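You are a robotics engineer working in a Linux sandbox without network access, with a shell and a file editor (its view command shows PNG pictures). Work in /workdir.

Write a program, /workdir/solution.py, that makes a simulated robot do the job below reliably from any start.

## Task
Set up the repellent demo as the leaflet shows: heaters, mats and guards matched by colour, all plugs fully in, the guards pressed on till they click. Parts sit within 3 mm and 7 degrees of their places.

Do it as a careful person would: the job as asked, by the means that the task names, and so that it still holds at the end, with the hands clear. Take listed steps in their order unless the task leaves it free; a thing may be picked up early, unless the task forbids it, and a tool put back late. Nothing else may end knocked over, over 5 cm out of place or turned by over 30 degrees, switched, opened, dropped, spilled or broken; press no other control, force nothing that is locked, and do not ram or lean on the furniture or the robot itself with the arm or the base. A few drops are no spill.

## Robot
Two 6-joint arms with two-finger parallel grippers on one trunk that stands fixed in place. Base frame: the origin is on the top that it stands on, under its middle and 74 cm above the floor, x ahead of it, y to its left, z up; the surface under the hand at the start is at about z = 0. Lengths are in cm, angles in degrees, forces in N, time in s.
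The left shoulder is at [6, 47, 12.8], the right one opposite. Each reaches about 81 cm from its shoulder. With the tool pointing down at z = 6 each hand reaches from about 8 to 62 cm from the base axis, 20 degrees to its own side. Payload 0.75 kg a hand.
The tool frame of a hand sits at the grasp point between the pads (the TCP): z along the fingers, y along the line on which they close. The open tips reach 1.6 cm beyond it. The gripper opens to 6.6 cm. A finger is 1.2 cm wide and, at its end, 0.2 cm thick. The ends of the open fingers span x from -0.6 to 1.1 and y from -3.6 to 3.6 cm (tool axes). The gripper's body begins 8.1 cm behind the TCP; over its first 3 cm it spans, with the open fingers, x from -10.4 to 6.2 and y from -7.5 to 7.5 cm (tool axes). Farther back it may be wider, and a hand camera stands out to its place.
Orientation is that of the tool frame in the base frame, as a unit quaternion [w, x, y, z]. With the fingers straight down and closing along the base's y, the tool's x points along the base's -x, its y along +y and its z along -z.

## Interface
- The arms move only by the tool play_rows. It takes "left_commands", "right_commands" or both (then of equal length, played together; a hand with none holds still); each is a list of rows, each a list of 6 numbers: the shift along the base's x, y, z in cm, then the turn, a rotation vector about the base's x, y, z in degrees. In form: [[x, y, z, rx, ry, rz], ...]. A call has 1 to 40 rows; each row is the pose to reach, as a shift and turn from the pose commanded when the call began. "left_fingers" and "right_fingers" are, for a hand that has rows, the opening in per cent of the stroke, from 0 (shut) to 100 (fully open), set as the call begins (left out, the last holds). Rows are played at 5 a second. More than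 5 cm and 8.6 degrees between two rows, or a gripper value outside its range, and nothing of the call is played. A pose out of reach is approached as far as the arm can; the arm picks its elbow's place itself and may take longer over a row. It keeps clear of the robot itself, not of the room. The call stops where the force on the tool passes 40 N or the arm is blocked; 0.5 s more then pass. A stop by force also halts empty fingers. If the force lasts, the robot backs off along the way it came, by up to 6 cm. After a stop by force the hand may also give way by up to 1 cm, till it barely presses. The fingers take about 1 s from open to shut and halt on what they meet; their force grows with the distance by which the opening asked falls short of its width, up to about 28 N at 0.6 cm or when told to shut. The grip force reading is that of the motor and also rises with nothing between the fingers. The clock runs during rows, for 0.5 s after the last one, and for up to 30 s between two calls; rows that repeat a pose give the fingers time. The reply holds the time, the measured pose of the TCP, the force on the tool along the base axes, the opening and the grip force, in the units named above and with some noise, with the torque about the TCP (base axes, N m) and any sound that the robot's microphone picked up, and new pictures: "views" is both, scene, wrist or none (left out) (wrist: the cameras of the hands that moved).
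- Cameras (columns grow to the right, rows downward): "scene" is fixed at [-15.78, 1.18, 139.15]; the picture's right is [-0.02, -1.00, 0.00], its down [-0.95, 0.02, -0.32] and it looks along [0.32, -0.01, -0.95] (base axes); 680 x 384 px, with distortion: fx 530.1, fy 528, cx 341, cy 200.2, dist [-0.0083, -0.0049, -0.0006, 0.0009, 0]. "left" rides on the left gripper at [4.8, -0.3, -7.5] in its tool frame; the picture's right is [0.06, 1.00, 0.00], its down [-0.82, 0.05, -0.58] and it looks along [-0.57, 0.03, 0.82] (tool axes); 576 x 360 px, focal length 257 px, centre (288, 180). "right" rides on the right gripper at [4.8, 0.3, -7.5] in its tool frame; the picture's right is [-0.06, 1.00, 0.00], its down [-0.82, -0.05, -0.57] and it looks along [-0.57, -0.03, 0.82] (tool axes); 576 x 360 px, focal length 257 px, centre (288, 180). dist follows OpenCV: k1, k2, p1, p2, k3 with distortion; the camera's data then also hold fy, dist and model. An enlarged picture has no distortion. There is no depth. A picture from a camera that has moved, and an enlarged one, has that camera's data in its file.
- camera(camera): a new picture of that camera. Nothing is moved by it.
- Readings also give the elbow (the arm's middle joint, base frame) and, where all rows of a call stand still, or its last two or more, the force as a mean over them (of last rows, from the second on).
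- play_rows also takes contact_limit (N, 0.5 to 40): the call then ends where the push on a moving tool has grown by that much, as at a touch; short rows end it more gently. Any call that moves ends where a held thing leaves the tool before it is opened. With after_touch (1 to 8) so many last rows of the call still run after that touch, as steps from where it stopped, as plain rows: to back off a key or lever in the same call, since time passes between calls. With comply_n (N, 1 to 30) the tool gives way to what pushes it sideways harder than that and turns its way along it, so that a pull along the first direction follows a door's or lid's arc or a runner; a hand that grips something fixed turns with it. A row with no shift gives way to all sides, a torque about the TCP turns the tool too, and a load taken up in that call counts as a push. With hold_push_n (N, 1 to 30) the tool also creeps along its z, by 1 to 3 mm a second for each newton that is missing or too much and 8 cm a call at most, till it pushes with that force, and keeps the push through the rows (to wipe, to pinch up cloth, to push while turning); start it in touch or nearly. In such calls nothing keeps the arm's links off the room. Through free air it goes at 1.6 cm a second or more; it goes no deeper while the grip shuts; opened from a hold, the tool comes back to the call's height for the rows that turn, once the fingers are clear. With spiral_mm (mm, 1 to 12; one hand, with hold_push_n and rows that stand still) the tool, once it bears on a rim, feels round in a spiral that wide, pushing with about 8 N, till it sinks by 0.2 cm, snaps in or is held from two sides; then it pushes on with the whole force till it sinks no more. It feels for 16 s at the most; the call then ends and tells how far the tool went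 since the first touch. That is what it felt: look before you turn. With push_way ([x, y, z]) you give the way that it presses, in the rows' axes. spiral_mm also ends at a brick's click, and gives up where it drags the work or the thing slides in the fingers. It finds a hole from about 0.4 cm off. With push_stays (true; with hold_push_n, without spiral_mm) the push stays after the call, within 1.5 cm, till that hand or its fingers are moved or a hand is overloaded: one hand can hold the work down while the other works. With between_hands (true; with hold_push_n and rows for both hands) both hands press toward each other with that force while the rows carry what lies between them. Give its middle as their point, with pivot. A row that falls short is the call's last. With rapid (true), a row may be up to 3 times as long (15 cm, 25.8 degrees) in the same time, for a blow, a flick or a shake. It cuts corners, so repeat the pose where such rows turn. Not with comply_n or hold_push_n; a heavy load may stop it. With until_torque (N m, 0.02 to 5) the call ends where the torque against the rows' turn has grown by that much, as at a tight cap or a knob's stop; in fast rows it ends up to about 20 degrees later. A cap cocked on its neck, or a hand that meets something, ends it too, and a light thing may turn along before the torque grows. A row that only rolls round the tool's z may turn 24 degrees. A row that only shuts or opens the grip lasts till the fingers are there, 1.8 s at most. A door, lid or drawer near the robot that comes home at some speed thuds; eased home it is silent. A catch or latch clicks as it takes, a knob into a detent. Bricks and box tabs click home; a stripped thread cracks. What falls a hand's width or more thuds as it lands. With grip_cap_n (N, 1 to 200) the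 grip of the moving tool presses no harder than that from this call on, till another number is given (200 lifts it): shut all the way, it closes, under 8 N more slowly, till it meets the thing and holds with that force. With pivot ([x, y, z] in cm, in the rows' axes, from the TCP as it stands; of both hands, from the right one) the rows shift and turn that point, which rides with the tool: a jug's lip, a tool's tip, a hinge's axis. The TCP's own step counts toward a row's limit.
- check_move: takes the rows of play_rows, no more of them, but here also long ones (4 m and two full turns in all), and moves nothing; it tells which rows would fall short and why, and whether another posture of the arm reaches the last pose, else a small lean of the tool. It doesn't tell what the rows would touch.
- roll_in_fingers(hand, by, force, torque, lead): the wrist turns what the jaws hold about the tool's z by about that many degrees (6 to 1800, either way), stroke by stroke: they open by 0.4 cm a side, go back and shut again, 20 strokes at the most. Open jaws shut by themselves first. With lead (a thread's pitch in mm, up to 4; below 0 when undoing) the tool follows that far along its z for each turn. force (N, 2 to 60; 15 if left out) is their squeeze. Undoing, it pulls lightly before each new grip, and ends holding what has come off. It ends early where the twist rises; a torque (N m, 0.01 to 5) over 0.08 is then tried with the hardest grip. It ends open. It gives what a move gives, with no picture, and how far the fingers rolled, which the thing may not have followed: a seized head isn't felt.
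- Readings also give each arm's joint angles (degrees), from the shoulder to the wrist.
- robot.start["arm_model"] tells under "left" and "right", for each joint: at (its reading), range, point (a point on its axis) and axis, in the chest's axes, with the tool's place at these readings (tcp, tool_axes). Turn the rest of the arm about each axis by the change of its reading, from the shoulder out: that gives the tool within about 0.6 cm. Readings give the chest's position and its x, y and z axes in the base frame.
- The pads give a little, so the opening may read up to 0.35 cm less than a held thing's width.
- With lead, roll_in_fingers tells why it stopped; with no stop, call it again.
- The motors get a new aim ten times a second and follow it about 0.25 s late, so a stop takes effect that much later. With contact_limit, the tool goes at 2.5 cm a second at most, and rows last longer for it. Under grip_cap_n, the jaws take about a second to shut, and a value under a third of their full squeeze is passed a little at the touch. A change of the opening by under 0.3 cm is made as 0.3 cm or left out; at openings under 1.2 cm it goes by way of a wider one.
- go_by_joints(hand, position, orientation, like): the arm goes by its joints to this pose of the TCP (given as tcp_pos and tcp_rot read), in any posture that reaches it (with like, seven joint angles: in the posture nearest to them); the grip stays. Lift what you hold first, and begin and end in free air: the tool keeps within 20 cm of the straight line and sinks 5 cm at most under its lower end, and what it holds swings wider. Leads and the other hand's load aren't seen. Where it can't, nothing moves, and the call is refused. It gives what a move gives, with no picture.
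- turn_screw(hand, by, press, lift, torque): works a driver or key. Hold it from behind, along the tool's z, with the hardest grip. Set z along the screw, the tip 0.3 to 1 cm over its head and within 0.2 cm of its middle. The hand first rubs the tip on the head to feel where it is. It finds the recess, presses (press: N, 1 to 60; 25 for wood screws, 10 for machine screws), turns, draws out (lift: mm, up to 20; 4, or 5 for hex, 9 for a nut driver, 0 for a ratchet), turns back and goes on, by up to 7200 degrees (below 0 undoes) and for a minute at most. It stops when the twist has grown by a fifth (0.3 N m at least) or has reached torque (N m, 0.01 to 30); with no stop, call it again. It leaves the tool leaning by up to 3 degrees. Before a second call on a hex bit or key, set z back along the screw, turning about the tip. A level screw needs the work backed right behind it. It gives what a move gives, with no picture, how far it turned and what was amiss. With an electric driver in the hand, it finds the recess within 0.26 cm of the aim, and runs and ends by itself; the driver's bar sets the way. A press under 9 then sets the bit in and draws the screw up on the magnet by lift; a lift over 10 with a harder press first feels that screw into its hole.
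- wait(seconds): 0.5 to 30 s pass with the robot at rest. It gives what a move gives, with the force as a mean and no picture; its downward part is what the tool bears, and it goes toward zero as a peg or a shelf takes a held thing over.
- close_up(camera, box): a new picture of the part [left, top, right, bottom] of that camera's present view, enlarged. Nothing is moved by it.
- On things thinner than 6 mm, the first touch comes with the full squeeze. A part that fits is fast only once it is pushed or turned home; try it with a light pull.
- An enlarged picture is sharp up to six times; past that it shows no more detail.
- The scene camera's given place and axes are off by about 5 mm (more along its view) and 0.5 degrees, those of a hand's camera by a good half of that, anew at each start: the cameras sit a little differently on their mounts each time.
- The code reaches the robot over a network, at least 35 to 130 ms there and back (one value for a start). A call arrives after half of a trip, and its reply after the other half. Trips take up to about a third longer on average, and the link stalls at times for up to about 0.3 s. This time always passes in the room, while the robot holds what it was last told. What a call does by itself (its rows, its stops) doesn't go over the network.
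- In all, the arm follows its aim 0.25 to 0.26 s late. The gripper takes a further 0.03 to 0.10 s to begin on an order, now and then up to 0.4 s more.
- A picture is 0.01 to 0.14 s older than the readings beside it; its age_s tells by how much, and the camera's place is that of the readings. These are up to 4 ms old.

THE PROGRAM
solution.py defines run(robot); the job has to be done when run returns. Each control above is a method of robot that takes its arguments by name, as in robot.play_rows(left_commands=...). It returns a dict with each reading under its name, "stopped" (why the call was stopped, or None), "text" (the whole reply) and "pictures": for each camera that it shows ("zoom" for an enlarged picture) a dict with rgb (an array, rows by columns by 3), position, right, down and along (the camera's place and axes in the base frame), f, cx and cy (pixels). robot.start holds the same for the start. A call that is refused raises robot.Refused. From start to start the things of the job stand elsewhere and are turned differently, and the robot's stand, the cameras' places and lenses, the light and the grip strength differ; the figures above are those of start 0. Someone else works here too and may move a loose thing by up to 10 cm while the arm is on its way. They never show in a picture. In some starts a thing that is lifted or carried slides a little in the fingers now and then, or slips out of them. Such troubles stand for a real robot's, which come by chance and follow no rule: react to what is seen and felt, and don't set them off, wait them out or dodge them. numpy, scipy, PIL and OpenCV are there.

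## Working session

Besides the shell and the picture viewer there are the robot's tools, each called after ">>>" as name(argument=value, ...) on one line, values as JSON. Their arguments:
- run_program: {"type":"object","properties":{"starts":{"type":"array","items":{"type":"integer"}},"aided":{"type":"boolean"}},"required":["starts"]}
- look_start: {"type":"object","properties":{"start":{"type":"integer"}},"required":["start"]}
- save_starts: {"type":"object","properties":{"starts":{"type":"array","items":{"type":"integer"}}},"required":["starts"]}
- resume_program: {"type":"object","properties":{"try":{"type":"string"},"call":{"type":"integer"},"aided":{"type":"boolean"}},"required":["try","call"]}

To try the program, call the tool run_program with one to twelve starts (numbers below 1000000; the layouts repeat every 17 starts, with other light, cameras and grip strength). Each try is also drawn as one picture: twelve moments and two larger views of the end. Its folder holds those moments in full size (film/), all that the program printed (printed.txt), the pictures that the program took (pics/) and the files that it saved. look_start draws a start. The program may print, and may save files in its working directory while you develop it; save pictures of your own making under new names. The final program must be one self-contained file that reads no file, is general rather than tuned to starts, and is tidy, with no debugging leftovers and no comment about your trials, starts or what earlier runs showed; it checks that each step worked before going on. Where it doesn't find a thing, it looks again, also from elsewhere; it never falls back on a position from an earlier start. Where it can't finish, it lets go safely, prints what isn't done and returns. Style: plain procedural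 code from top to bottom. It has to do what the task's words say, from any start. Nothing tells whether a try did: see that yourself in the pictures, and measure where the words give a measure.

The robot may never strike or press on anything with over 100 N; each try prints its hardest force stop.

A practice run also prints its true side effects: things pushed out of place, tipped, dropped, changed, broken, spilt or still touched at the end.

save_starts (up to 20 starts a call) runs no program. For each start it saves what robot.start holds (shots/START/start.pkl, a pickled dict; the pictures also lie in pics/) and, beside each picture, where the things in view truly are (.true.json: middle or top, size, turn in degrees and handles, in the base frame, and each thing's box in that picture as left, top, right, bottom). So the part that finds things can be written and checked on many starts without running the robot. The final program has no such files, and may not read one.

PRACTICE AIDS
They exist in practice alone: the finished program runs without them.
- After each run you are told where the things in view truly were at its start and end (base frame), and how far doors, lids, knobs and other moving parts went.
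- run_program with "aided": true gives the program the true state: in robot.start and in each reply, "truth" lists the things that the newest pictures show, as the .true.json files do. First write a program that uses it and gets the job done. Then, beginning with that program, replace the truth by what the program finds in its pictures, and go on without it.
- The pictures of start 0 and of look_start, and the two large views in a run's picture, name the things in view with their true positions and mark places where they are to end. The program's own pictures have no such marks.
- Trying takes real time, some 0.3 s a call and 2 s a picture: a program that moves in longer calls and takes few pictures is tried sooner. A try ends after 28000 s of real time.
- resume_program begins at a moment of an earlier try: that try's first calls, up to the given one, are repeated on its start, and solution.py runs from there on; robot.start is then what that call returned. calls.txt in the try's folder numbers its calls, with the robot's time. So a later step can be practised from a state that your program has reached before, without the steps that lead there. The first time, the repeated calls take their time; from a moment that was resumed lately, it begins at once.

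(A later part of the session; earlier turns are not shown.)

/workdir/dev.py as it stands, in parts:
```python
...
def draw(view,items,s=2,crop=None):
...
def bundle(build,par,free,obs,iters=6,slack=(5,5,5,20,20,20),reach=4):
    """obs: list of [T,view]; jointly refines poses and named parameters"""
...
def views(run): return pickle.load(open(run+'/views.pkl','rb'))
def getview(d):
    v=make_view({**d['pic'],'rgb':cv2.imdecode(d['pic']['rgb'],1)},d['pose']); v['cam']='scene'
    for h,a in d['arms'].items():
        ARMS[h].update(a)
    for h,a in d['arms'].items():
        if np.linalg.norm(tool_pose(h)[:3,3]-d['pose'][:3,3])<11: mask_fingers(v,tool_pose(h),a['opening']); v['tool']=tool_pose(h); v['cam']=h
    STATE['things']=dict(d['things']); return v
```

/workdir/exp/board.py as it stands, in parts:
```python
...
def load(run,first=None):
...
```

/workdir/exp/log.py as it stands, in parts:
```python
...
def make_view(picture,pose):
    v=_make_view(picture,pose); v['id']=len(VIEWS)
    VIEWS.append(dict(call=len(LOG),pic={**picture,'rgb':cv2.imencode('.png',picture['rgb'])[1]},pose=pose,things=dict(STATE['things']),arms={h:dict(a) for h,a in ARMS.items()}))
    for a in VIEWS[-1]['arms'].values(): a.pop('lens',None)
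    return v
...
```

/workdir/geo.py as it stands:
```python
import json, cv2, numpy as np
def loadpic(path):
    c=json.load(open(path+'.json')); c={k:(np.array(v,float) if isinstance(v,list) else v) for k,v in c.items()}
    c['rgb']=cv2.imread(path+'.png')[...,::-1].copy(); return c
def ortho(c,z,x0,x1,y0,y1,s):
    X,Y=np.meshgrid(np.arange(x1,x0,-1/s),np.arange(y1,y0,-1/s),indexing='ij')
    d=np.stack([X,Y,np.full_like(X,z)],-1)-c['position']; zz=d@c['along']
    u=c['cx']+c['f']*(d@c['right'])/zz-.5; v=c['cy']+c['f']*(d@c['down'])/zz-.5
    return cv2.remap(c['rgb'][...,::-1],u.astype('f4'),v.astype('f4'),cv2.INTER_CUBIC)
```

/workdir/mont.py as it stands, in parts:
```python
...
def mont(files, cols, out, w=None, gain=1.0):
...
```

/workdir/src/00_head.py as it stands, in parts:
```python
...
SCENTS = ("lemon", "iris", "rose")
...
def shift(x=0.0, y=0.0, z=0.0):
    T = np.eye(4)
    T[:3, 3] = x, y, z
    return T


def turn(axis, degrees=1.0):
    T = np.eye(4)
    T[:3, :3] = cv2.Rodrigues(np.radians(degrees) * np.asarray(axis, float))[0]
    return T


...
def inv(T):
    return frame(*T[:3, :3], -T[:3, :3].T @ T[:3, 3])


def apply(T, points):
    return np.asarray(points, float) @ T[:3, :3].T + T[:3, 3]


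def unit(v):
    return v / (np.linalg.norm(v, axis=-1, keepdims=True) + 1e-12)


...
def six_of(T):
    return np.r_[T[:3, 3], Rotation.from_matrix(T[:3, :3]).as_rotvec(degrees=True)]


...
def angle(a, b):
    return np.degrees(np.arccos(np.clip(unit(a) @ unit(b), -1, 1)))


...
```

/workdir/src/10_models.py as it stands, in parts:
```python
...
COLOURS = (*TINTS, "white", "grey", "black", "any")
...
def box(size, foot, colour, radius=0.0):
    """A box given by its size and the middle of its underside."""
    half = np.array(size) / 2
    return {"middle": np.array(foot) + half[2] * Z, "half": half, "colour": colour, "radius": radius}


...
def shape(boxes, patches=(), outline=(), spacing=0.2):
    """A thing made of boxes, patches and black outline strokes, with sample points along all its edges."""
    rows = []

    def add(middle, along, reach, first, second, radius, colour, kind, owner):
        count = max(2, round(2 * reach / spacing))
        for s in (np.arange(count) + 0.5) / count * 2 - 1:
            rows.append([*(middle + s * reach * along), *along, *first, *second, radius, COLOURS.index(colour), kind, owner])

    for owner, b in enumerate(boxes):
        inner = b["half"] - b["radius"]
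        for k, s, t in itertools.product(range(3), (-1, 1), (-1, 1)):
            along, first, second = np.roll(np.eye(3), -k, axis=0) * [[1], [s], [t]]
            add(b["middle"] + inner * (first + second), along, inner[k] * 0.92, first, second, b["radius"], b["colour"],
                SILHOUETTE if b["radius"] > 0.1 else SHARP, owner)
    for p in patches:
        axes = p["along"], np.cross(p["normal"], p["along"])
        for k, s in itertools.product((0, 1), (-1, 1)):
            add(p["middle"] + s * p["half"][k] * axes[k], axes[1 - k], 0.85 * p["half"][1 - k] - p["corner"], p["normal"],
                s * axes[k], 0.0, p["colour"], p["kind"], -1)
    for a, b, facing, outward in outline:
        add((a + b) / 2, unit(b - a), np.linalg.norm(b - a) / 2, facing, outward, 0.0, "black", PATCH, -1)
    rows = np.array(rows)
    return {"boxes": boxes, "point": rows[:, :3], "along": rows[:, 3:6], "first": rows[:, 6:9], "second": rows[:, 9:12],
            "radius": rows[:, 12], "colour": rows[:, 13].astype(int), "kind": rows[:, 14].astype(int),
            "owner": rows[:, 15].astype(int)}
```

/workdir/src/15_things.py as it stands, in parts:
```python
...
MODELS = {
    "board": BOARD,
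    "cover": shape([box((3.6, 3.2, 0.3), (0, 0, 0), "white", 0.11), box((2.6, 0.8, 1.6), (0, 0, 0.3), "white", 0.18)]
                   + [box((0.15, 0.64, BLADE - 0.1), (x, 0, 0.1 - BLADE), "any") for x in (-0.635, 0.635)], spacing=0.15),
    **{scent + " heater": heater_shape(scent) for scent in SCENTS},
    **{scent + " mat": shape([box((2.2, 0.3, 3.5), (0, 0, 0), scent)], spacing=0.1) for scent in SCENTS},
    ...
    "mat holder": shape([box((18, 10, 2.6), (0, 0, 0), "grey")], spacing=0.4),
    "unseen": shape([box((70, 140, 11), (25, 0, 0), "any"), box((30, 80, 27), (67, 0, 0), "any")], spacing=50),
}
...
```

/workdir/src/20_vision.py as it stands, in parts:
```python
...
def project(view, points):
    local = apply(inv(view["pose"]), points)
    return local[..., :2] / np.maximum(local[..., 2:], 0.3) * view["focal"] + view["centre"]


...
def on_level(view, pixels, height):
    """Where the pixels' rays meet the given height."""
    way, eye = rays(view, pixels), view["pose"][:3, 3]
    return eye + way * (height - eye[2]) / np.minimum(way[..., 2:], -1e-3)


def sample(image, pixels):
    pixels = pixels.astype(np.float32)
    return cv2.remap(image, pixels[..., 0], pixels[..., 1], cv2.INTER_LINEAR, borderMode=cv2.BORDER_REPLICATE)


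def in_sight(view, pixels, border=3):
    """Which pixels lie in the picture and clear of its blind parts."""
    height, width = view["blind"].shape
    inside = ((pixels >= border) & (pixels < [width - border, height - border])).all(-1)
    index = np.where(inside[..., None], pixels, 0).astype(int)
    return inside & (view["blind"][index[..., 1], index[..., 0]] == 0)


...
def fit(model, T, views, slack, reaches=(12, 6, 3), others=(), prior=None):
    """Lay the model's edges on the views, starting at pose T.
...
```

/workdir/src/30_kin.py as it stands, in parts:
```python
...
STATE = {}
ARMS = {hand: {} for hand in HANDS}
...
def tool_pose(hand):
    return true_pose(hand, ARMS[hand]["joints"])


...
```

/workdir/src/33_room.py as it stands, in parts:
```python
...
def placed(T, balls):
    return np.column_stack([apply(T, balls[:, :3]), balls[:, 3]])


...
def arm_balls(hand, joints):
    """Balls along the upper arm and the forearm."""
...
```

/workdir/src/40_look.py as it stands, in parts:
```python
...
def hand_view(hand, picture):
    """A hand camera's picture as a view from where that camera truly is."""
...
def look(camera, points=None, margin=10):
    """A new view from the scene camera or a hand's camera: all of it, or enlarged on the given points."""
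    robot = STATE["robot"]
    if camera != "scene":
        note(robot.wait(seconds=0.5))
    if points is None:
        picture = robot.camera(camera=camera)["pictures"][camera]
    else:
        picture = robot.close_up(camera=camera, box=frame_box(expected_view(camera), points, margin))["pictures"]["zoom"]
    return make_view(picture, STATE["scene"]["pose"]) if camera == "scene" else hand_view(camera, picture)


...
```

View /workdir/tmp/a.png

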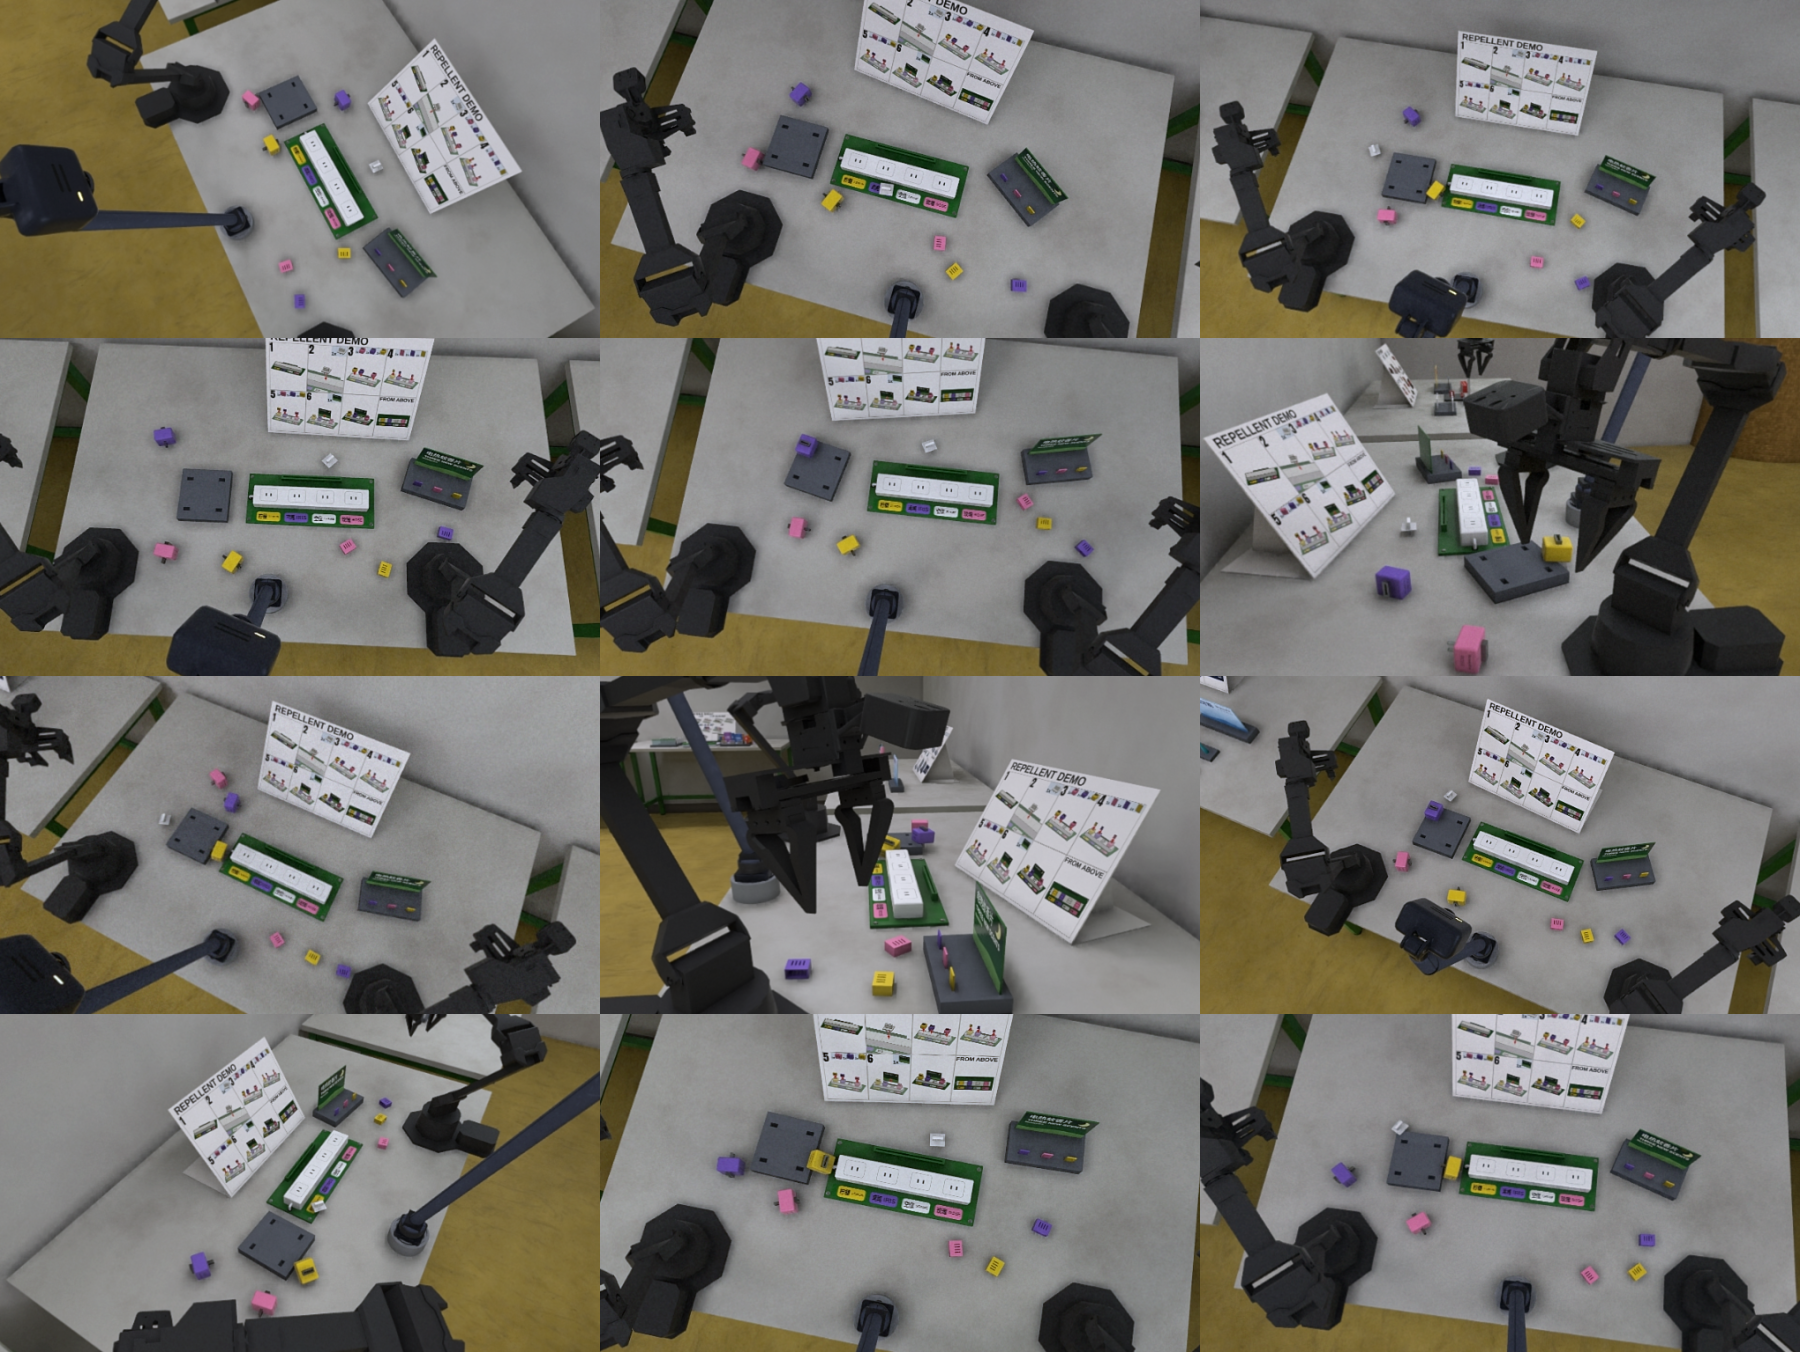

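```bash
cd /workdir && ls shots/0 shots/0/pics && cat >> dev.py <<'E'
def truth(run):
    out={}
    for n,kw,r in pickle.load(open(run+'/log.pkl','rb')):
        for t in r.get('truth') or []: out[t['name'].replace('repellent ','').replace('socket ','').replace('scent ','')]=t
    return out
def layout(n):
    out={}
    for f in glob.glob(f'/workdir/shots/{n%17}/pics/*.true.json'):
        j=json.load(open(f))
        for t in (j['things'] if isinstance(j,dict) else j): out[t['name'].replace('repellent ','').replace('socket ','').replace('scent ','')]=t
    return out
E
head -c 600 shots/0/pics/*scene.true.json; cat > tmp/t1.py <<'E'
from dev import *
for n in range(17):
    t=layout(n); print(n,[(k,t[k]['centre'],t[k]['yaw'],t[k].get('tilt')) for k in ('cover','leaflet') if k in t], len(t))
ims=[]
for r in sorted(glob.glob('runs/014_*')):
    V=views(r); t=truth(r); c=np.array(t['cover']['centre']); k=0
    for d in V[::-1]:
        v=getview(d) if k<3 else None
        if v is None: break
        p=project(v,c)
        if in_sight(v,p,20) and (v['cam']!='scene' or k==0):
            s=v['focal'][0]/np.linalg.norm(c-v['pose'][:3,3]); h=int(s*10)
            ims.append(cv2.resize(cv2.getRectSubPix(np.clip(v['rgb'][...,::-1]*140,0,255).astype('u1'),(h,h),tuple(p)),(130,130))); k+=1
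    while k<3: ims.append(np.zeros((130,130,3),'u1')); k+=1
mont(ims,9,'tmp/a.png')
E
./py tmp/t1.py
```

```text
shots/0:
pics
start.pkl

shots/0/pics:
000_left.json
000_left.png
000_left.true.json
000_right.json
000_right.png
000_right.true.json
000_scene.json
000_scene.png
000_scene.true.json
{"time_s": 0.0, "things": [{"name": "lemon repellent mat", "centre": [35.2, -37.6, 3.3], "size": [2.2, 0.3, 3.5], "yaw": -80.0, "tilt": 0, "foot_top_z": [1.5, 5.0]}, {"name": "iris repellent mat", "centre": [33.3, -26.8, 3.3], "size": [2.2, 0.3, 3.5], "yaw": -80.0, "tilt": 0, "foot_top_z": [1.5, 5.0], "box": [439, 180, 449, 186]}, {"name": "rose repellent mat", "centre": [34.2, -32.2, 3.3], "size": [2.2, 0.3, 3.5], "yaw": -80.0, "tilt": 0, "foot_top_z": [1.5, 5.0], "box": [458, 177, 468, 183]}, {"name": "scent card", "centre": [40.5, -31.1, 6.7], "size": [16.0, 0.3, 12.5], "yaw": -80.0, "tilt"0 [('cover', [46.9, -3.3, 1.8], -2.0, 0), ('leaflet', [64.9, -3.6, 13.3], -92.0, 0)] 14
1 [('cover', [26.8, 12.3, 2.6], 97.0, 0)] 13
2 [('cover', [26.2, -9.9, 2.6], -28.0, 0), ('leaflet', [56.1, -10.1, 13.3], -87.0, 0)] 14
3 [('cover', [39.3, 38.4, 1.8], -149.0, 0), ('leaflet', [66.7, -5.6, 13.3], -90.0, 0)] 14
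4 [('cover', [39.1, -15.0, 1.8], -45.0, 0), ('leaflet', [57.2, -17.6, 13.3], -91.0, 0)] 14
5 [('leaflet', [65.2, 3.4, 13.3], -104.0, 0)] 13
6 [('cover', [52.4, 33.5, 1.8], 123.0, 0), ('leaflet', [65.7, -3.2, 13.3], -93.0, 0)] 13
7 [('cover', [45.2, -7.4, 1.8], 117.0, 0), ('leaflet', [63.3, 2.4, 13.3], -80.0, 0)] 12
8 [('cover', [17.8, 12.1, 1.8], 165.0, 0), ('leaflet', [60.0, -1.7, 13.3], -90.0, 0)] 14
9 [('cover', [40.9, 2.0, 1.8], 93.0, 0), ('leaflet', [60.8, -3.5, 13.3], -105.0, 0)] 14
10 [('cover', [47.6, 1.2, 1.8], -97.0, 0), ('leaflet', [63.7, -6.2, 13.3], -97.0, 0)] 14
11 [('cover', [27.1, 37.5, 1.8], -159.0, 0), ('leaflet', [60.7, -4.5, 13.3], -90.0, 0)] 14
12 [('cover', [7.7, 6.2, 1.8], 31.0, 0), ('leaflet', [62.0, -4.2, 13.3], -72.0, 0)] 13
13 [('cover', [43.9, 31.2, 1.8], 164.0, 0), ('leaflet', [59.6, 6.6, 13.3], -95.0, 0)] 13
14 [('cover', [24.9, 3.1, 2.6], -130.0, 0), ('leaflet', [58.1, -9.7, 13.3], -92.0, 0)] 13
15 [('cover', [43.5, -6.0, 1.8], -82.0, 0), ('leaflet', [61.4, 4.2, 13.3], -80.0, 0)] 14
16 [('cover', [40.4, 36.4, 2.5], -29.0, 3), ('leaflet', [62.3, 3.1, 13.3], -90.0, 0)] 14
```

View /workdir/tmp/a.png

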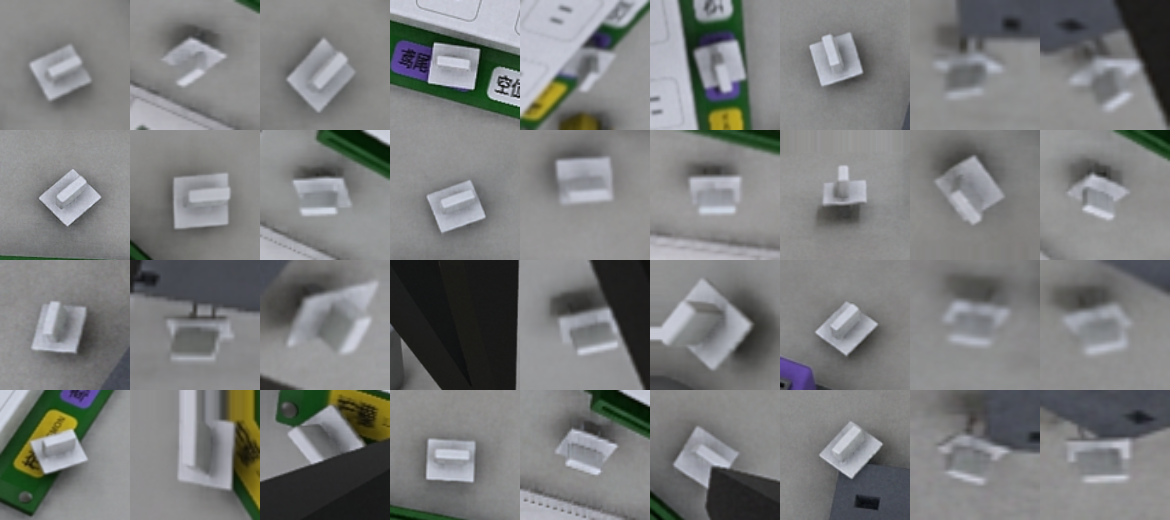

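```bash
cd /workdir && cat > tmp/t1.py <<'E'
from dev import *
for r in sorted(glob.glob('runs/014_*'))[:5]:
    V=views(r); B=V[-1]['things']['board']; print(r)
    out={}
    for d in V[3:]:
        v=getview(d); raw=cv2.imdecode(d['pic']['rgb'],1).astype('f4')
        P=apply(B,[(x,y,4.2) for x in (-7.8,0,7.8) for y in (-1,0,1)]); p=project(v,P); ok=in_sight(v,p)
        Q=apply(B,[(x,y,0) for x in np.linspace(-15,15,7) for y in (-13,12)]); q=project(v,Q); ok2=in_sight(v,q)
        if ok.sum()>3 and ok2.sum()>3: out.setdefault(v['cam'],[]).append((int(np.median(sample(raw,p[ok][None]).mean(-1))),int(np.median(sample(raw,q[ok2][None]).mean(-1)))))
    for k in out: print(' ',k,out[k])
E
./py tmp/t1.py
```

```text
runs/014_start17
  left [(155, 125), (174, 127), (195, 144), (163, 135), (193, 141), (179, 142), (164, 119)]
  right [(156, 122), (174, 131), (173, 123), (152, 129), (197, 142), (170, 138)]
  scene [(170, 122), (171, 123), (171, 122)]
runs/014_start18
  left [(152, 119), (176, 124), (173, 122), (161, 121), (173, 117), (151, 115)]
  right [(181, 137), (208, 153), (199, 153), (191, 142), (197, 132), (213, 153), (180, 153)]
  scene [(170, 123), (169, 119), (170, 124), (170, 121), (169, 123)]
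runs/014_start20
  left [(164, 130), (142, 110), (167, 120), (179, 135), (184, 134), (159, 118)]
  right [(164, 56), (163, 119), (182, 127), (160, 121), (151, 117), (158, 116)]
  scene [(155, 111), (155, 113), (155, 108)]
runs/014_start21
  left [(166, 143), (175, 146), (193, 149), (181, 149), (215, 158), (204, 146)]
  right [(178, 140), (188, 135), (194, 133), (182, 141), (179, 134), (187, 137), (187, 139)]
  scene [(188, 139), (188, 135)]
runs/014_start24
  left [(165, 122), (169, 132), (182, 134), (171, 130), (186, 132), (190, 134)]
  right [(202, 159), (226, 162), (236, 168), (231, 158), (236, 168), (214, 161), (210, 164)]
  scene [(176, 129), (178, 129), (178, 122)]
```

```bash
cd /workdir && cat > tmp/t1.py <<'E'
from dev import *
# leaflet dims
def build(p): return shape([box((p['w'],.3,p['l']),(0,0,0),'white')],spacing=.6)
obs=[]
for s in (17,20,28,30,29,26):
    r=f'runs/014_start{s}'; V=views(r); t=layout(s)['leaflet']; print(t)
    v=getview(V[2]); v['pose']=V[-1]['pose']
    T=shift(*t['centre'][:2],0)@turn(Z,t['yaw'])@shift(y=-9.6)@turn(X,-36)
    f=fit(build(dict(w=42,l=32.7)),T,[v],(3,3,3,6,3,3),(24,12,6,3)); obs.append([f['pose'],v])
    print(f['share'],six_of(inv(shift(*t['centre'][:2],0)@turn(Z,t['yaw']))@f['pose']))
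p=bundle(build,dict(w=42,l=32.7),['l'],obs,reach=8)
for o in obs: print(o[0][:3,3],angle(o[0][:3,2],Z))
mont([draw(v,[(build(p),T)],2,1.3) for T,v in obs],6,'tmp/a.png',260)
E
./py tmp/t1.py
```

```text
{'name': 'leaflet', 'centre': [64.9, -3.6, 13.3], 'size': [42.0, 19.3, 26.5], 'yaw': -92.0, 'tilt': 0, 'foot_top_z': [0.0, 26.5], 'box': [10, 205, 324, 360]}
0.9243241481552431 [  0.44  -8.78  -2.51 -23.22   0.34  -1.05]
{'name': 'leaflet', 'centre': [66.7, -5.6, 13.3], 'size': [42.0, 19.3, 26.5], 'yaw': -90.0, 'tilt': 0, 'foot_top_z': [0.0, 26.5], 'box': [0, 198, 247, 360]}
0.9030839562451742 [ -0.72  -7.51  -2.13 -21.72  -0.79  -0.4 ]
{'name': 'leaflet', 'centre': [60.7, -4.5, 13.3], 'size': [42.0, 19.3, 26.5], 'yaw': -90.0, 'tilt': 0, 'foot_top_z': [0.0, 26.5], 'box': [0, 185, 271, 360]}
0.9142963454245493 [ -0.36  -8.01  -2.71 -22.35   0.08   0.33]
{'name': 'leaflet', 'centre': [59.6, 6.6, 13.3], 'size': [42.0, 19.3, 26.5], 'yaw': -95.0, 'tilt': 0, 'foot_top_z': [0.0, 26.5], 'box': [0, 150, 340, 360]}
0.9242212183764359 [ -0.04  -8.09  -2.83 -22.26   0.96   0.21]
{'name': 'leaflet', 'centre': [62.0, -4.2, 13.3], 'size': [42.0, 19.3, 26.5], 'yaw': -72.0, 'tilt': 0, 'foot_top_z': [0.0, 26.5], 'box': [0, 158, 280, 360]}
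0.8076740788280576 [ -5.4   -5.86  -2.78 -31.18  -0.19   4.19]
{'name': 'leaflet', 'centre': [60.8, -3.5, 13.3], 'size': [42.0, 19.3, 26.5], 'yaw': -105.0, 'tilt': 0, 'foot_top_z': [0.0, 26.5], 'box': [0, 145, 309, 360]}
0.7695222939054724 [  6.69  -6.29  -3.35 -30.26   0.07  -4.15]
l=27.522(0.165)
share,rms [[0.81 0.82 0.82 0.82 0.8  0.76]
 [0.17 0.16 0.18 0.17 0.28 0.18]]
[54.97 -3.65  0.18] 29.183100884319227
[57.81 -4.72  0.39] 28.867400929385525
[51.18 -4.13  0.27] 29.135876369700256
[50.    7.28  0.03] 29.12275329292473
[55.29  0.16 -3.06] 29.209552118122275
[51.69 -1.83  0.25] 29.73058067439818
```

View /workdir/tmp/a.png

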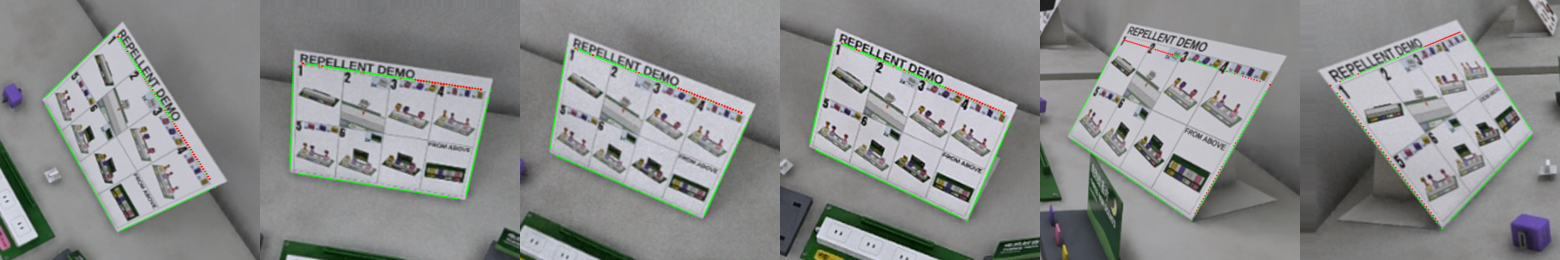

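```bash
cd /workdir && python3 - <<'E'
import re
p='src/10_models.py'; s=open(p).read()
s=s.replace('''    rows = np.array(rows)
    return {"boxes": boxes, "point"''','''    rows = np.array(rows)
    return {"boxes": boxes, "patches": patches, "point"''')
open(p,'w').write(s)
p='src/15_things.py'; s=open(p).read()
s=s.replace('''    "unseen":''','''    "leaflet": shape([box((42, 0.3, 30), (0, 0, 0), "white")], spacing=0.6),
    "unseen":''')
open(p,'w').write(s)
E
cat > src/45_find.py <<'E'

# ---------------------------------------------------------------- finding the things

def corners(b, grow=0.0):
    return b["middle"] + np.array(list(itertools.product((-1, 1), repeat=3))) * (b["half"] + grow)


def outer_points(name):
    return np.vstack([corners(b) for b in MODELS[name]["boxes"]])


def skin(name):
    """Points on the coloured faces of a thing, and the area vector that each stands for."""
    points, areas = [], []
    for b in MODELS[name]["boxes"]:
        half = b["half"] - 0.1 * b["radius"]
        counts = np.clip(np.round(5 * half / half.max()), 1, 5).astype(int)
        for k, s in itertools.product(range(3), (-1, 1)) if b["colour"] != "any" else ():
            steps = [[s] if j == k else (np.arange(counts[j]) + 0.5) / counts[j] * 2 - 1 for j in range(3)]
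            face = np.array(list(itertools.product(*steps))) * half + b["middle"]
            points += list(face)
            areas += [s * np.eye(3)[k] * 4 * half.prod() / half[k] / len(face)] * len(face)
    return np.array(points), np.array(areas)


def paint(mask, view, points):
    """Fill the outline of some points, unless they reach behind the camera."""
    if apply(inv(view["pose"]), points)[:, 2].min() > 1:
        cv2.fillConvexPoly(mask, cv2.convexHull(np.clip(project(view, points), -9000, 9000).astype(np.int32)), 1)


def evidence(view, name):
    """Where the view shows the thing's colour, with all left out that the robot and known things account for."""
    body = MODELS[name]["boxes"][0]
    colour, size = body["colour"], 2 * np.linalg.norm(body["half"])
    hidden = view["blind"].copy()
    for other, T in STATE["things"].items():
        for b in MODELS[other]["boxes"] if other != name else ():
            if b["colour"] == colour or other in ("leaflet", "card"):
                paint(hidden, view, apply(T, corners(b, 0.3)))
        for p in MODELS[other]["patches"] if other == "board" else ():
            if p["colour"] == colour:
                paint(hidden, view, apply(T, corners({"middle": p["middle"], "half": np.r_[p["half"], 0]}, 0.3)))
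    for x, y, z, radius in view["robot"]:
        paint(hidden, view, np.array([x, y, z]) + radius * unit(DIRECTIONS))
    own = view["maps"][COLOURS.index(colour)]
    if colour == "white":
        light = cv2.GaussianBlur(view["light"], (0, 0), 1)
        scale = view["focal"][0] * max(-view["pose"][2, 2], 0.4) / view["pose"][2, 3]
        window = np.ones((int(min(1.3 * size * scale, 300)) | 1,) * 2, np.uint8)
        peak, ground = cv2.dilate(light * (1 - hidden), window), cv2.morphologyEx(light, cv2.MORPH_OPEN, window)
        own = own * np.clip((light / (peak + 0.01) - 0.74) / 0.12, 0, 1) * np.clip((light / (ground + 0.01) - 1.05) / 0.15, 0, 1)
    own = cv2.GaussianBlur(own * (1 - hidden), (0, 0), 1)
    return {**view, "own": own, "blind": hidden, "sums": cv2.integral(own)}


def overlap(name, poses, views):
    """For each pose of the thing: how well its outline and the colour's blotch cover one another, from 0 to 1."""
    points, areas = skin(name)
    body = MODELS[name]["boxes"][0]
    both, either = np.zeros(len(poses)), np.full(len(poses), 1e-6)
    for view in views:
        local = (inv(view["pose"]) @ poses).astype(np.float32)
        middle = local[:, :3, :3] @ body["middle"] + local[:, :3, 3]
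        centre = middle[:, :2] / np.maximum(middle[:, 2:], 1) * view["focal"] + view["centre"]
        index = np.flatnonzero((middle[:, 2] > 5) & in_sight({"blind": 0 * view["blind"]}, centre, -50))
        at = points @ local[index, :3, :3].transpose(0, 2, 1) + local[index, None, :3, 3]
        depth = np.maximum(at[..., 2], 1)
        pixels = at[..., :2] / depth[..., None] * view["focal"] + view["centre"] + 0.5
        weight = np.maximum(-(areas @ local[index, :3, :3].transpose(0, 2, 1) * at).sum(2), 0) / depth ** 3 * view["focal"].prod()
        seen = weight * in_sight(view, pixels, 0)
        size = np.array(view["own"].shape[::-1])
        u, v = np.clip(pixels, 0, size - 1).astype(int).transpose(2, 0, 1)
        reach = (np.linalg.norm(body["half"]) + 0.7) * view["focal"] / middle[index, 2:]
        (u0, v0), (u1, v1) = (np.clip(centre[index] + s * reach, 0, size).astype(int).T for s in (-1, 1))
        blotch = view["sums"][v1, u1] - view["sums"][v0, u1] - view["sums"][v1, u0] + view["sums"][v0, u0]
        common = np.minimum((seen * view["own"][v, u]).sum(1), blotch)
        trust = middle[index, 2] / view["focal"][0]
        both[index] += trust * common
        either[index] += trust * (0.9 * seen.sum(1) + 0.1 * weight.sum(1) + blotch - common)
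    return both / either


def blotches(name, views):
    """Places on the table where the views show about as much of the thing's colour as it has."""
    body = MODELS[name]["boxes"][0]
    sides = np.sort(2 * body["half"])
    spots = []
    for view in views:
        _, _, stats, centres = cv2.connectedComponentsWithStats((view["own"] > 0.5).astype(np.uint8))
        places = on_level(view, centres[1:], sides[1] / 2)
        area = stats[1:, 4] * (apply(inv(view["pose"]), places)[:, 2] / view["focal"][0]) ** 2
        spots += list(places[(area > 0.15 * sides[0] * sides[2]) & (area < 3 * sides[1] * sides[2])
                             & (np.abs(places[:, :2] - [30, 0]) < [42, 78]).all(1)])
    apart = []
    for spot in spots:
        if all(np.linalg.norm(spot - other) > 1 + 0.1 * sides[2] for other in apart):
            apart.append(spot)
    return apart


def search(name, views, spots, turns, count=12):
    """The poses of a thing, resting on something near one of the spots, that cover its colour best."""
    body = MODELS[name]["boxes"][0]
    points = outer_points(name) - body["middle"]
    poses = np.array([shift(x, y, -apply(R, points)[:, 2].min()) @ R for R in turns for x, y, _ in spots])
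    to_foot = shift(*-body["middle"])
    score = overlap(name, poses @ to_foot, views)
    best = np.argsort(-score)[:count]
    poses, score = poses[best], score[best]
    random = np.random.default_rng(0)
    for spread in np.geomspace(1, 0.2, 7):
        tries = np.repeat(poses[:, None], 30, 1)
        tries[..., :3, 3] += random.normal(0, spread * (0.5 + 0.06 * body["half"].max()), (len(poses), 30, 3))
        spins = Rotation.from_rotvec(random.normal(0, 0.12 * spread, (30, 1)) * Z).as_matrix()
        tries[..., :3, :3] = spins @ tries[..., :3, :3]
        lowest = (tries[..., 2, :3] @ points.T).min(-1) + tries[..., 2, 3]
        tries[..., 2, 3] += np.clip(lowest, 0, 6 * (body["half"].max() < 5)) - lowest
        scores = overlap(name, tries.reshape(-1, 4, 4) @ to_foot, views).reshape(-1, 30)
        better = scores.max(1) > score
        poses[better], score = tries[better, scores[better].argmax(1)], np.maximum(score, scores.max(1))
    order = np.argsort(-score)
    return [(score[k], poses[k] @ to_foot) for k in order]


def upended(ups, step=15):
    """All the ways to stand with one of the given own directions up."""
    tips = [turn(unit(np.cross(up, Z)) if angle(up, Z) < 179 else X, angle(up, Z)) for up in np.array(ups, float)]
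    return [turn(Z, yaw) @ tip for tip in tips for yaw in range(0, 360, step)]


DIRECTIONS = np.array([d for d in itertools.product((-1, 0, 1), repeat=3) if any(d)], float)
E
python3 - <<'E'
p='/workdir/src/40_look.py'; s=open(p).read()
s=s.replace('''    return make_view(picture, STATE["scene"]["pose"]) if camera == "scene" else hand_view(camera, picture)
''','''    view = make_view(picture, STATE["scene"]["pose"]) if camera == "scene" else hand_view(camera, picture)
    view["robot"] = robot_balls(camera)
    return view


def robot_balls(camera):
    """Balls that cover the robot as this camera sees it."""
    balls = [np.linspace((0, 0, 3, 6), (-1, 0, 12, 3), 3)]
    for hand, arm in ARMS.items():
        balls += [arm_balls(hand, arm["joints"])[:6 if hand == camera else None], [[*arm["shoulder"][:2], 3, 11]]]
        balls += [placed(tool_pose(hand), np.array([[0, 0, -3, 5], [-2, 0, -11, 9], [0, 0, -19, 5]]))] * (hand != camera)
    return np.vstack(balls)
''')
open(p,'w').write(s)
p='/workdir/dev.py'; s=open(p).read()
s=s.replace("STATE['things']=dict(d['things']); return v","STATE['things']=dict(d['things']); v['robot']=robot_balls(v['cam']); return v")
open(p,'w').write(s)
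E
cat > tmp/t1.py <<'E'
from dev import *
ims=[]
for r in sorted(glob.glob('runs/014_*'))[int(sys.argv[1]):int(sys.argv[2])]:
    V=views(r); t={**layout(int(r[-2:])),**truth(r)}
    vs=[getview(d) for d in V[5:15:2]+V[-6:]]; things=STATE['things']; out=[]
    for name in ['leaflet','plug holder','mat holder','card']+[s+' '+k for k in ('heater','guard','mat') for s in SCENTS]+['cover']:
        t0=time.time(); ev=[evidence(v,name) for v in vs]
        if name=='leaflet': spots=list(itertools.product(range(45,75,4),range(-24,25,4),[0])); turns=[turn(Z,y)@turn(X,-28) for y in range(-120,-59,10)]
        else:
            spots=blotches(name,ev); turns=upended([Z] if 'holder' in name or name=='card' or 'mat' in name else [X,Y,Z])
        res=search(name,ev,spots,turns)
        sc,T=res[0]; things[name]=T; c=apply(T,MODELS[name]['boxes'][0]['middle'])
        if name=='leaflet': c=c+unit(T[:3,1]*[1,1,0])*2.6
        out.append(f"{name[:1]}{name.split()[-1][:3]} {sc:.2f}/{np.linalg.norm((c-t[name]['centre'])[:2]) if name in t else -1:.1f}/{len(spots)}/{time.time()-t0:.0f}s")
    print(r[-2:],' | '.join(out))
E
./py tmp/t1.py 0 3
```

```text
Traceback (most recent call last):
  File "/workdir/tmp/t1.py", line 7, in <module>
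    t0=time.time(); ev=[evidence(v,name) for v in vs]
                        ~~~~~~~~^^^^^^^^
  File "/workdir/src/45_find.py", line 50, in evidence
    window = np.ones((int(min(1.3 * size * scale, 300)) | 1,) * 2, np.uint8)
ValueError: negative dimensions are not allowed
```

```bash
cd /workdir && sed -i 's/for d in V\[5:15:2\]+V\[-6:\]\]/for d in [d for d in V[3:-7] if d["pose"][2,3]>10][::2]+V[-6:]]/' tmp/t1.py && (./py tmp/t1.py 0 6 > tmp/o1 2>&1 & ./py tmp/t1.py 6 12 > tmp/o2 2>&1; wait; cat tmp/o1 tmp/o2)
```

```text
Traceback (most recent call last):
  File "/workdir/tmp/t1.py", line 11, in <module>
    res=search(name,ev,spots,turns)
  File "/workdir/src/45_find.py", line 108, in search
    score = overlap(name, poses @ to_foot, views)
  File "/workdir/src/45_find.py", line 66, in overlap
    index = np.flatnonzero((middle[:, 2] > 5) & in_sight({"blind": 0 * view["blind"]}, centre, -50))
                                                ~~~~~~~~^^^^^^^^^^^^^^^^^^^^^^^^^^^^^^^^^^^^^^^^^^^
  File "/workdir/src/20_vision.py", line 64, in in_sight
    return inside & (view["blind"][index[..., 1], index[..., 0]] == 0)
                     ~~~~~~~~~~~~~^^^^^^^^^^^^^^^^^^^^^^^^^^^^^^
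IndexError: index 364 is out of bounds for axis 0 with size 360
Traceback (most recent call last):
  File "/workdir/tmp/t1.py", line 11, in <module>
    res=search(name,ev,spots,turns)
  File "/workdir/src/45_find.py", line 108, in search
    score = overlap(name, poses @ to_foot, views)
  File "/workdir/src/45_find.py", line 66, in overlap
    index = np.flatnonzero((middle[:, 2] > 5) & in_sight({"blind": 0 * view["blind"]}, centre, -50))
                                                ~~~~~~~~^^^^^^^^^^^^^^^^^^^^^^^^^^^^^^^^^^^^^^^^^^^
  File "/workdir/src/20_vision.py", line 64, in in_sight
    return inside & (view["blind"][index[..., 1], index[..., 0]] == 0)
                     ~~~~~~~~~~~~~^^^^^^^^^^^^^^^^^^^^^^^^^^^^^^
IndexError: index 365 is out of bounds for axis 0 with size 360
```

```bash
cd /workdir && python3 - <<'E'
p='/workdir/src/45_find.py'; s=open(p).read()
s=s.replace('''in_sight({"blind": 0 * view["blind"]}, centre, -50))''','''(np.abs(centre - size / 2) < size / 2 + 50).all(1))''')
s=s.replace('''        size = np.array(view["own"].shape[::-1])
''','')
s=s.replace('''        local = (inv(view["pose"]) @ poses).astype(np.float32)
''','''        size = np.array(view["own"].shape[::-1])
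        local = inv(view["pose"]) @ poses
''')
open(p,'w').write(s)
E
export OMP_NUM_THREADS=1 OPENBLAS_NUM_THREADS=1; sed -i '2i export OMP_NUM_THREADS=1 OPENBLAS_NUM_THREADS=1' py; (./py tmp/t1.py 0 6 > tmp/o1 2>&1 & ./py tmp/t1.py 6 12 > tmp/o2 2>&1; wait; cat tmp/o1 tmp/o2)
```

```text
17 llea 0.70/5.4/104/0s | phol 0.69/1.4/54/0s | mhol 0.69/86.6/47/0s | ccar 0.52/104.8/17/0s | lhea 0.74/52.8/7/0s | ihea 0.70/0.3/5/0s | rhea 0.78/0.5/5/0s | lgua 0.76/0.9/13/0s | igua 0.61/0.8/13/0s | rgua 0.77/1.0/10/0s | lmat 0.67/0.7/15/0s | imat 0.47/52.7/13/0s | rmat 0.65/0.6/15/0s | ccov 0.89/72.6/98/1s
18 llea 0.62/8.1/104/0s | phol 0.68/1.7/49/0s | mhol 0.71/1.5/45/0s | ccar 0.64/44.9/10/0s | lhea 0.76/0.4/7/0s | ihea 0.62/78.6/5/0s | rhea 0.77/0.0/10/0s | lgua 0.84/0.3/6/0s | igua 0.44/79.4/9/0s | rgua 0.76/0.3/8/0s | lmat 0.67/0.2/5/0s | imat 0.58/0.2/13/0s | rmat 0.39/26.4/7/0s | ccov 0.94/71.3/93/1s
20 llea 0.64/5.4/104/0s | phol 0.73/40.6/59/0s | mhol 0.69/109.3/51/0s | ccar 0.50/2.1/14/0s | lhea 0.88/39.3/12/0s | ihea 0.84/1.0/7/0s | rhea 0.83/0.7/9/0s | lgua 0.67/63.1/12/0s | igua 0.82/1.0/9/0s | rgua 0.60/0.8/13/0s | lmat 0.55/1.6/10/0s | imat 0.49/0.8/12/0s | rmat 0.49/1.3/17/0s | ccov 0.91/38.1/84/1s
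21 llea 0.59/26.2/104/0s | phol 0.71/0.6/56/0s | mhol 0.69/2.5/48/0s | ccar 0.57/113.7/19/0s | lhea 0.65/0.5/10/0s | ihea 0.90/0.7/10/0s | rhea 0.90/0.9/8/0s | lgua 0.84/0.3/18/0s | igua 0.70/0.3/18/0s | rgua 0.84/0.3/16/0s | lmat 0.55/0.9/21/0s | imat 0.53/0.6/20/0s | rmat 0.49/1.1/21/0s | ccov 0.93/83.4/120/1s
24 llea 0.79/12.6/104/0s | phol 0.69/3.4/53/0s | mhol 0.59/3.3/43/0s | ccar 0.68/103.0/13/0s | lhea 0.72/0.7/11/0s | ihea 0.80/0.5/6/0s | rhea 0.97/0.8/7/0s | lgua 0.77/0.8/12/1s | igua 0.62/0.8/12/0s | rgua 0.71/0.9/15/0s | lmat 0.51/111.4/12/0s | imat 0.39/0.6/15/0s | rmat 0.46/1.0/17/0s | ccov 0.93/64.4/113/1s
26 llea 0.58/14.1/104/1s | phol 0.71/0.5/50/1s | mhol 0.90/96.2/43/0s | ccar 0.20/2.9/9/1s | lhea 0.74/0.5/6/0s | ihea 0.83/0.7/8/0s | rhea 0.96/0.6/4/0s | lgua 0.50/0.1/8/0s | igua 0.67/0.3/14/0s | rgua 0.67/0.2/8/0s | lmat 0.61/7.6/10/0s | imat 0.56/8.3/16/0s | rmat 0.67/7.6/19/0s | ccov 0.72/22.4/109/1s
28 llea 0.70/18.7/104/0s | phol 0.59/2.3/53/0s | mhol 0.85/93.6/52/0s | ccar 0.64/44.8/14/0s | lhea 0.74/0.6/8/0s | ihea 0.82/0.9/7/0s | rhea 0.91/0.1/9/0s | lgua 0.83/0.2/8/0s | igua 0.81/0.2/11/0s | rgua 0.79/0.2/12/0s | lmat 0.59/0.6/12/0s | imat 0.45/57.6/15/0s | rmat 0.59/0.7/14/0s | ccov 0.71/33.6/117/1s
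29 llea 0.63/1.3/104/0s | phol 0.57/63.8/39/0s | mhol 0.54/64.9/36/0s | ccar 0.33/1.5/7/0s | lhea 0.58/41.6/7/0s | ihea 0.73/0.8/8/0s | rhea 0.49/69.7/8/0s | lgua 0.69/0.6/12/0s | igua 0.80/1.7/7/0s | rgua 0.49/77.6/6/0s | lmat 0.60/61.6/10/0s | imat 0.40/1.6/7/0s | rmat 0.60/83.8/8/0s | ccov 0.85/22.3/70/1s
30 llea 0.58/5.9/104/0s | phol 0.71/3.6/52/0s | mhol 0.72/1.5/49/0s | ccar 0.54/4.7/17/0s | lhea 0.82/0.7/13/0s | ihea 0.81/0.6/7/0s | rhea 0.84/0.4/11/0s | lgua 0.76/0.3/13/0s | igua 0.92/0.8/13/0s | rgua 0.76/0.5/18/0s | lmat 0.52/0.4/13/0s | imat 0.56/0.5/18/0s | rmat 0.38/36.2/14/0s | ccov 0.93/60.2/105/1s
31 llea 0.68/10.5/104/0s | phol 0.88/57.0/51/0s | mhol 0.64/57.7/45/0s | ccar 0.46/4.3/14/0s | lhea 0.50/62.2/9/0s | ihea 0.96/0.5/6/0s | rhea 0.95/0.2/7/0s | lgua 0.77/0.9/14/0s | igua 0.72/0.9/11/0s | rgua 0.78/0.9/15/0s | lmat 0.48/2.9/15/0s | imat 0.46/3.1/16/0s | rmat 0.49/3.3/21/0s | ccov 0.76/38.6/99/1s
32 llea 0.68/19.8/104/0s | phol 0.70/1.5/52/0s | mhol 0.70/2.5/48/0s | ccar 0.43/1.4/15/0s | lhea 0.74/41.9/15/0s | ihea 0.79/1.2/7/0s | rhea 0.75/0.4/8/0s | lgua 0.82/52.6/19/0s | igua 0.74/0.2/11/1s | rgua 0.87/0.5/16/1s | lmat 0.46/76.2/26/0s | imat 0.48/0.2/17/0s | rmat 0.59/0.3/23/0s | ccov 0.62/23.7/88/2s
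33 llea 0.68/6.7/104/1s | phol 0.71/0.9/49/0s | mhol 0.68/1.3/48/0s | ccar 0.52/104.3/14/0s | lhea 0.71/51.7/16/0s | ihea 0.87/0.4/8/0s | rhea 0.81/0.8/7/0s | lgua 0.80/0.4/17/0s | igua 0.71/0.5/11/0s | rgua 0.73/0.4/14/0s | lmat 0.59/106.1/19/0s | imat 0.58/0.6/13/0s | rmat 0.56/0.8/15/0s | ccov 0.71/14.2/106/1s
```

```bash
cd /workdir && cat > tmp/t2.py <<'E'
from dev import *
ims=[]
for s,k in ((17,-2),(21,7),(29,-5)):
    V=views(f'runs/014_start{s}'); V=[d for d in V if d["pose"][2,3]>10]; v=getview(V[k]); STATE['things']={'board':V[-1]['things']['board']}
    ims.append(draw(v,[],1))
    for n in ('leaflet','plug holder','cover','lemon guard'):
        e=evidence(v,n); ims.append(np.dstack([e['blind']*120,e['own']*255,e['own']*255]).astype('u1'))
mont(ims,5,'tmp/a.png',360)
E
./py tmp/t2.py
```

```text
(no output)
```

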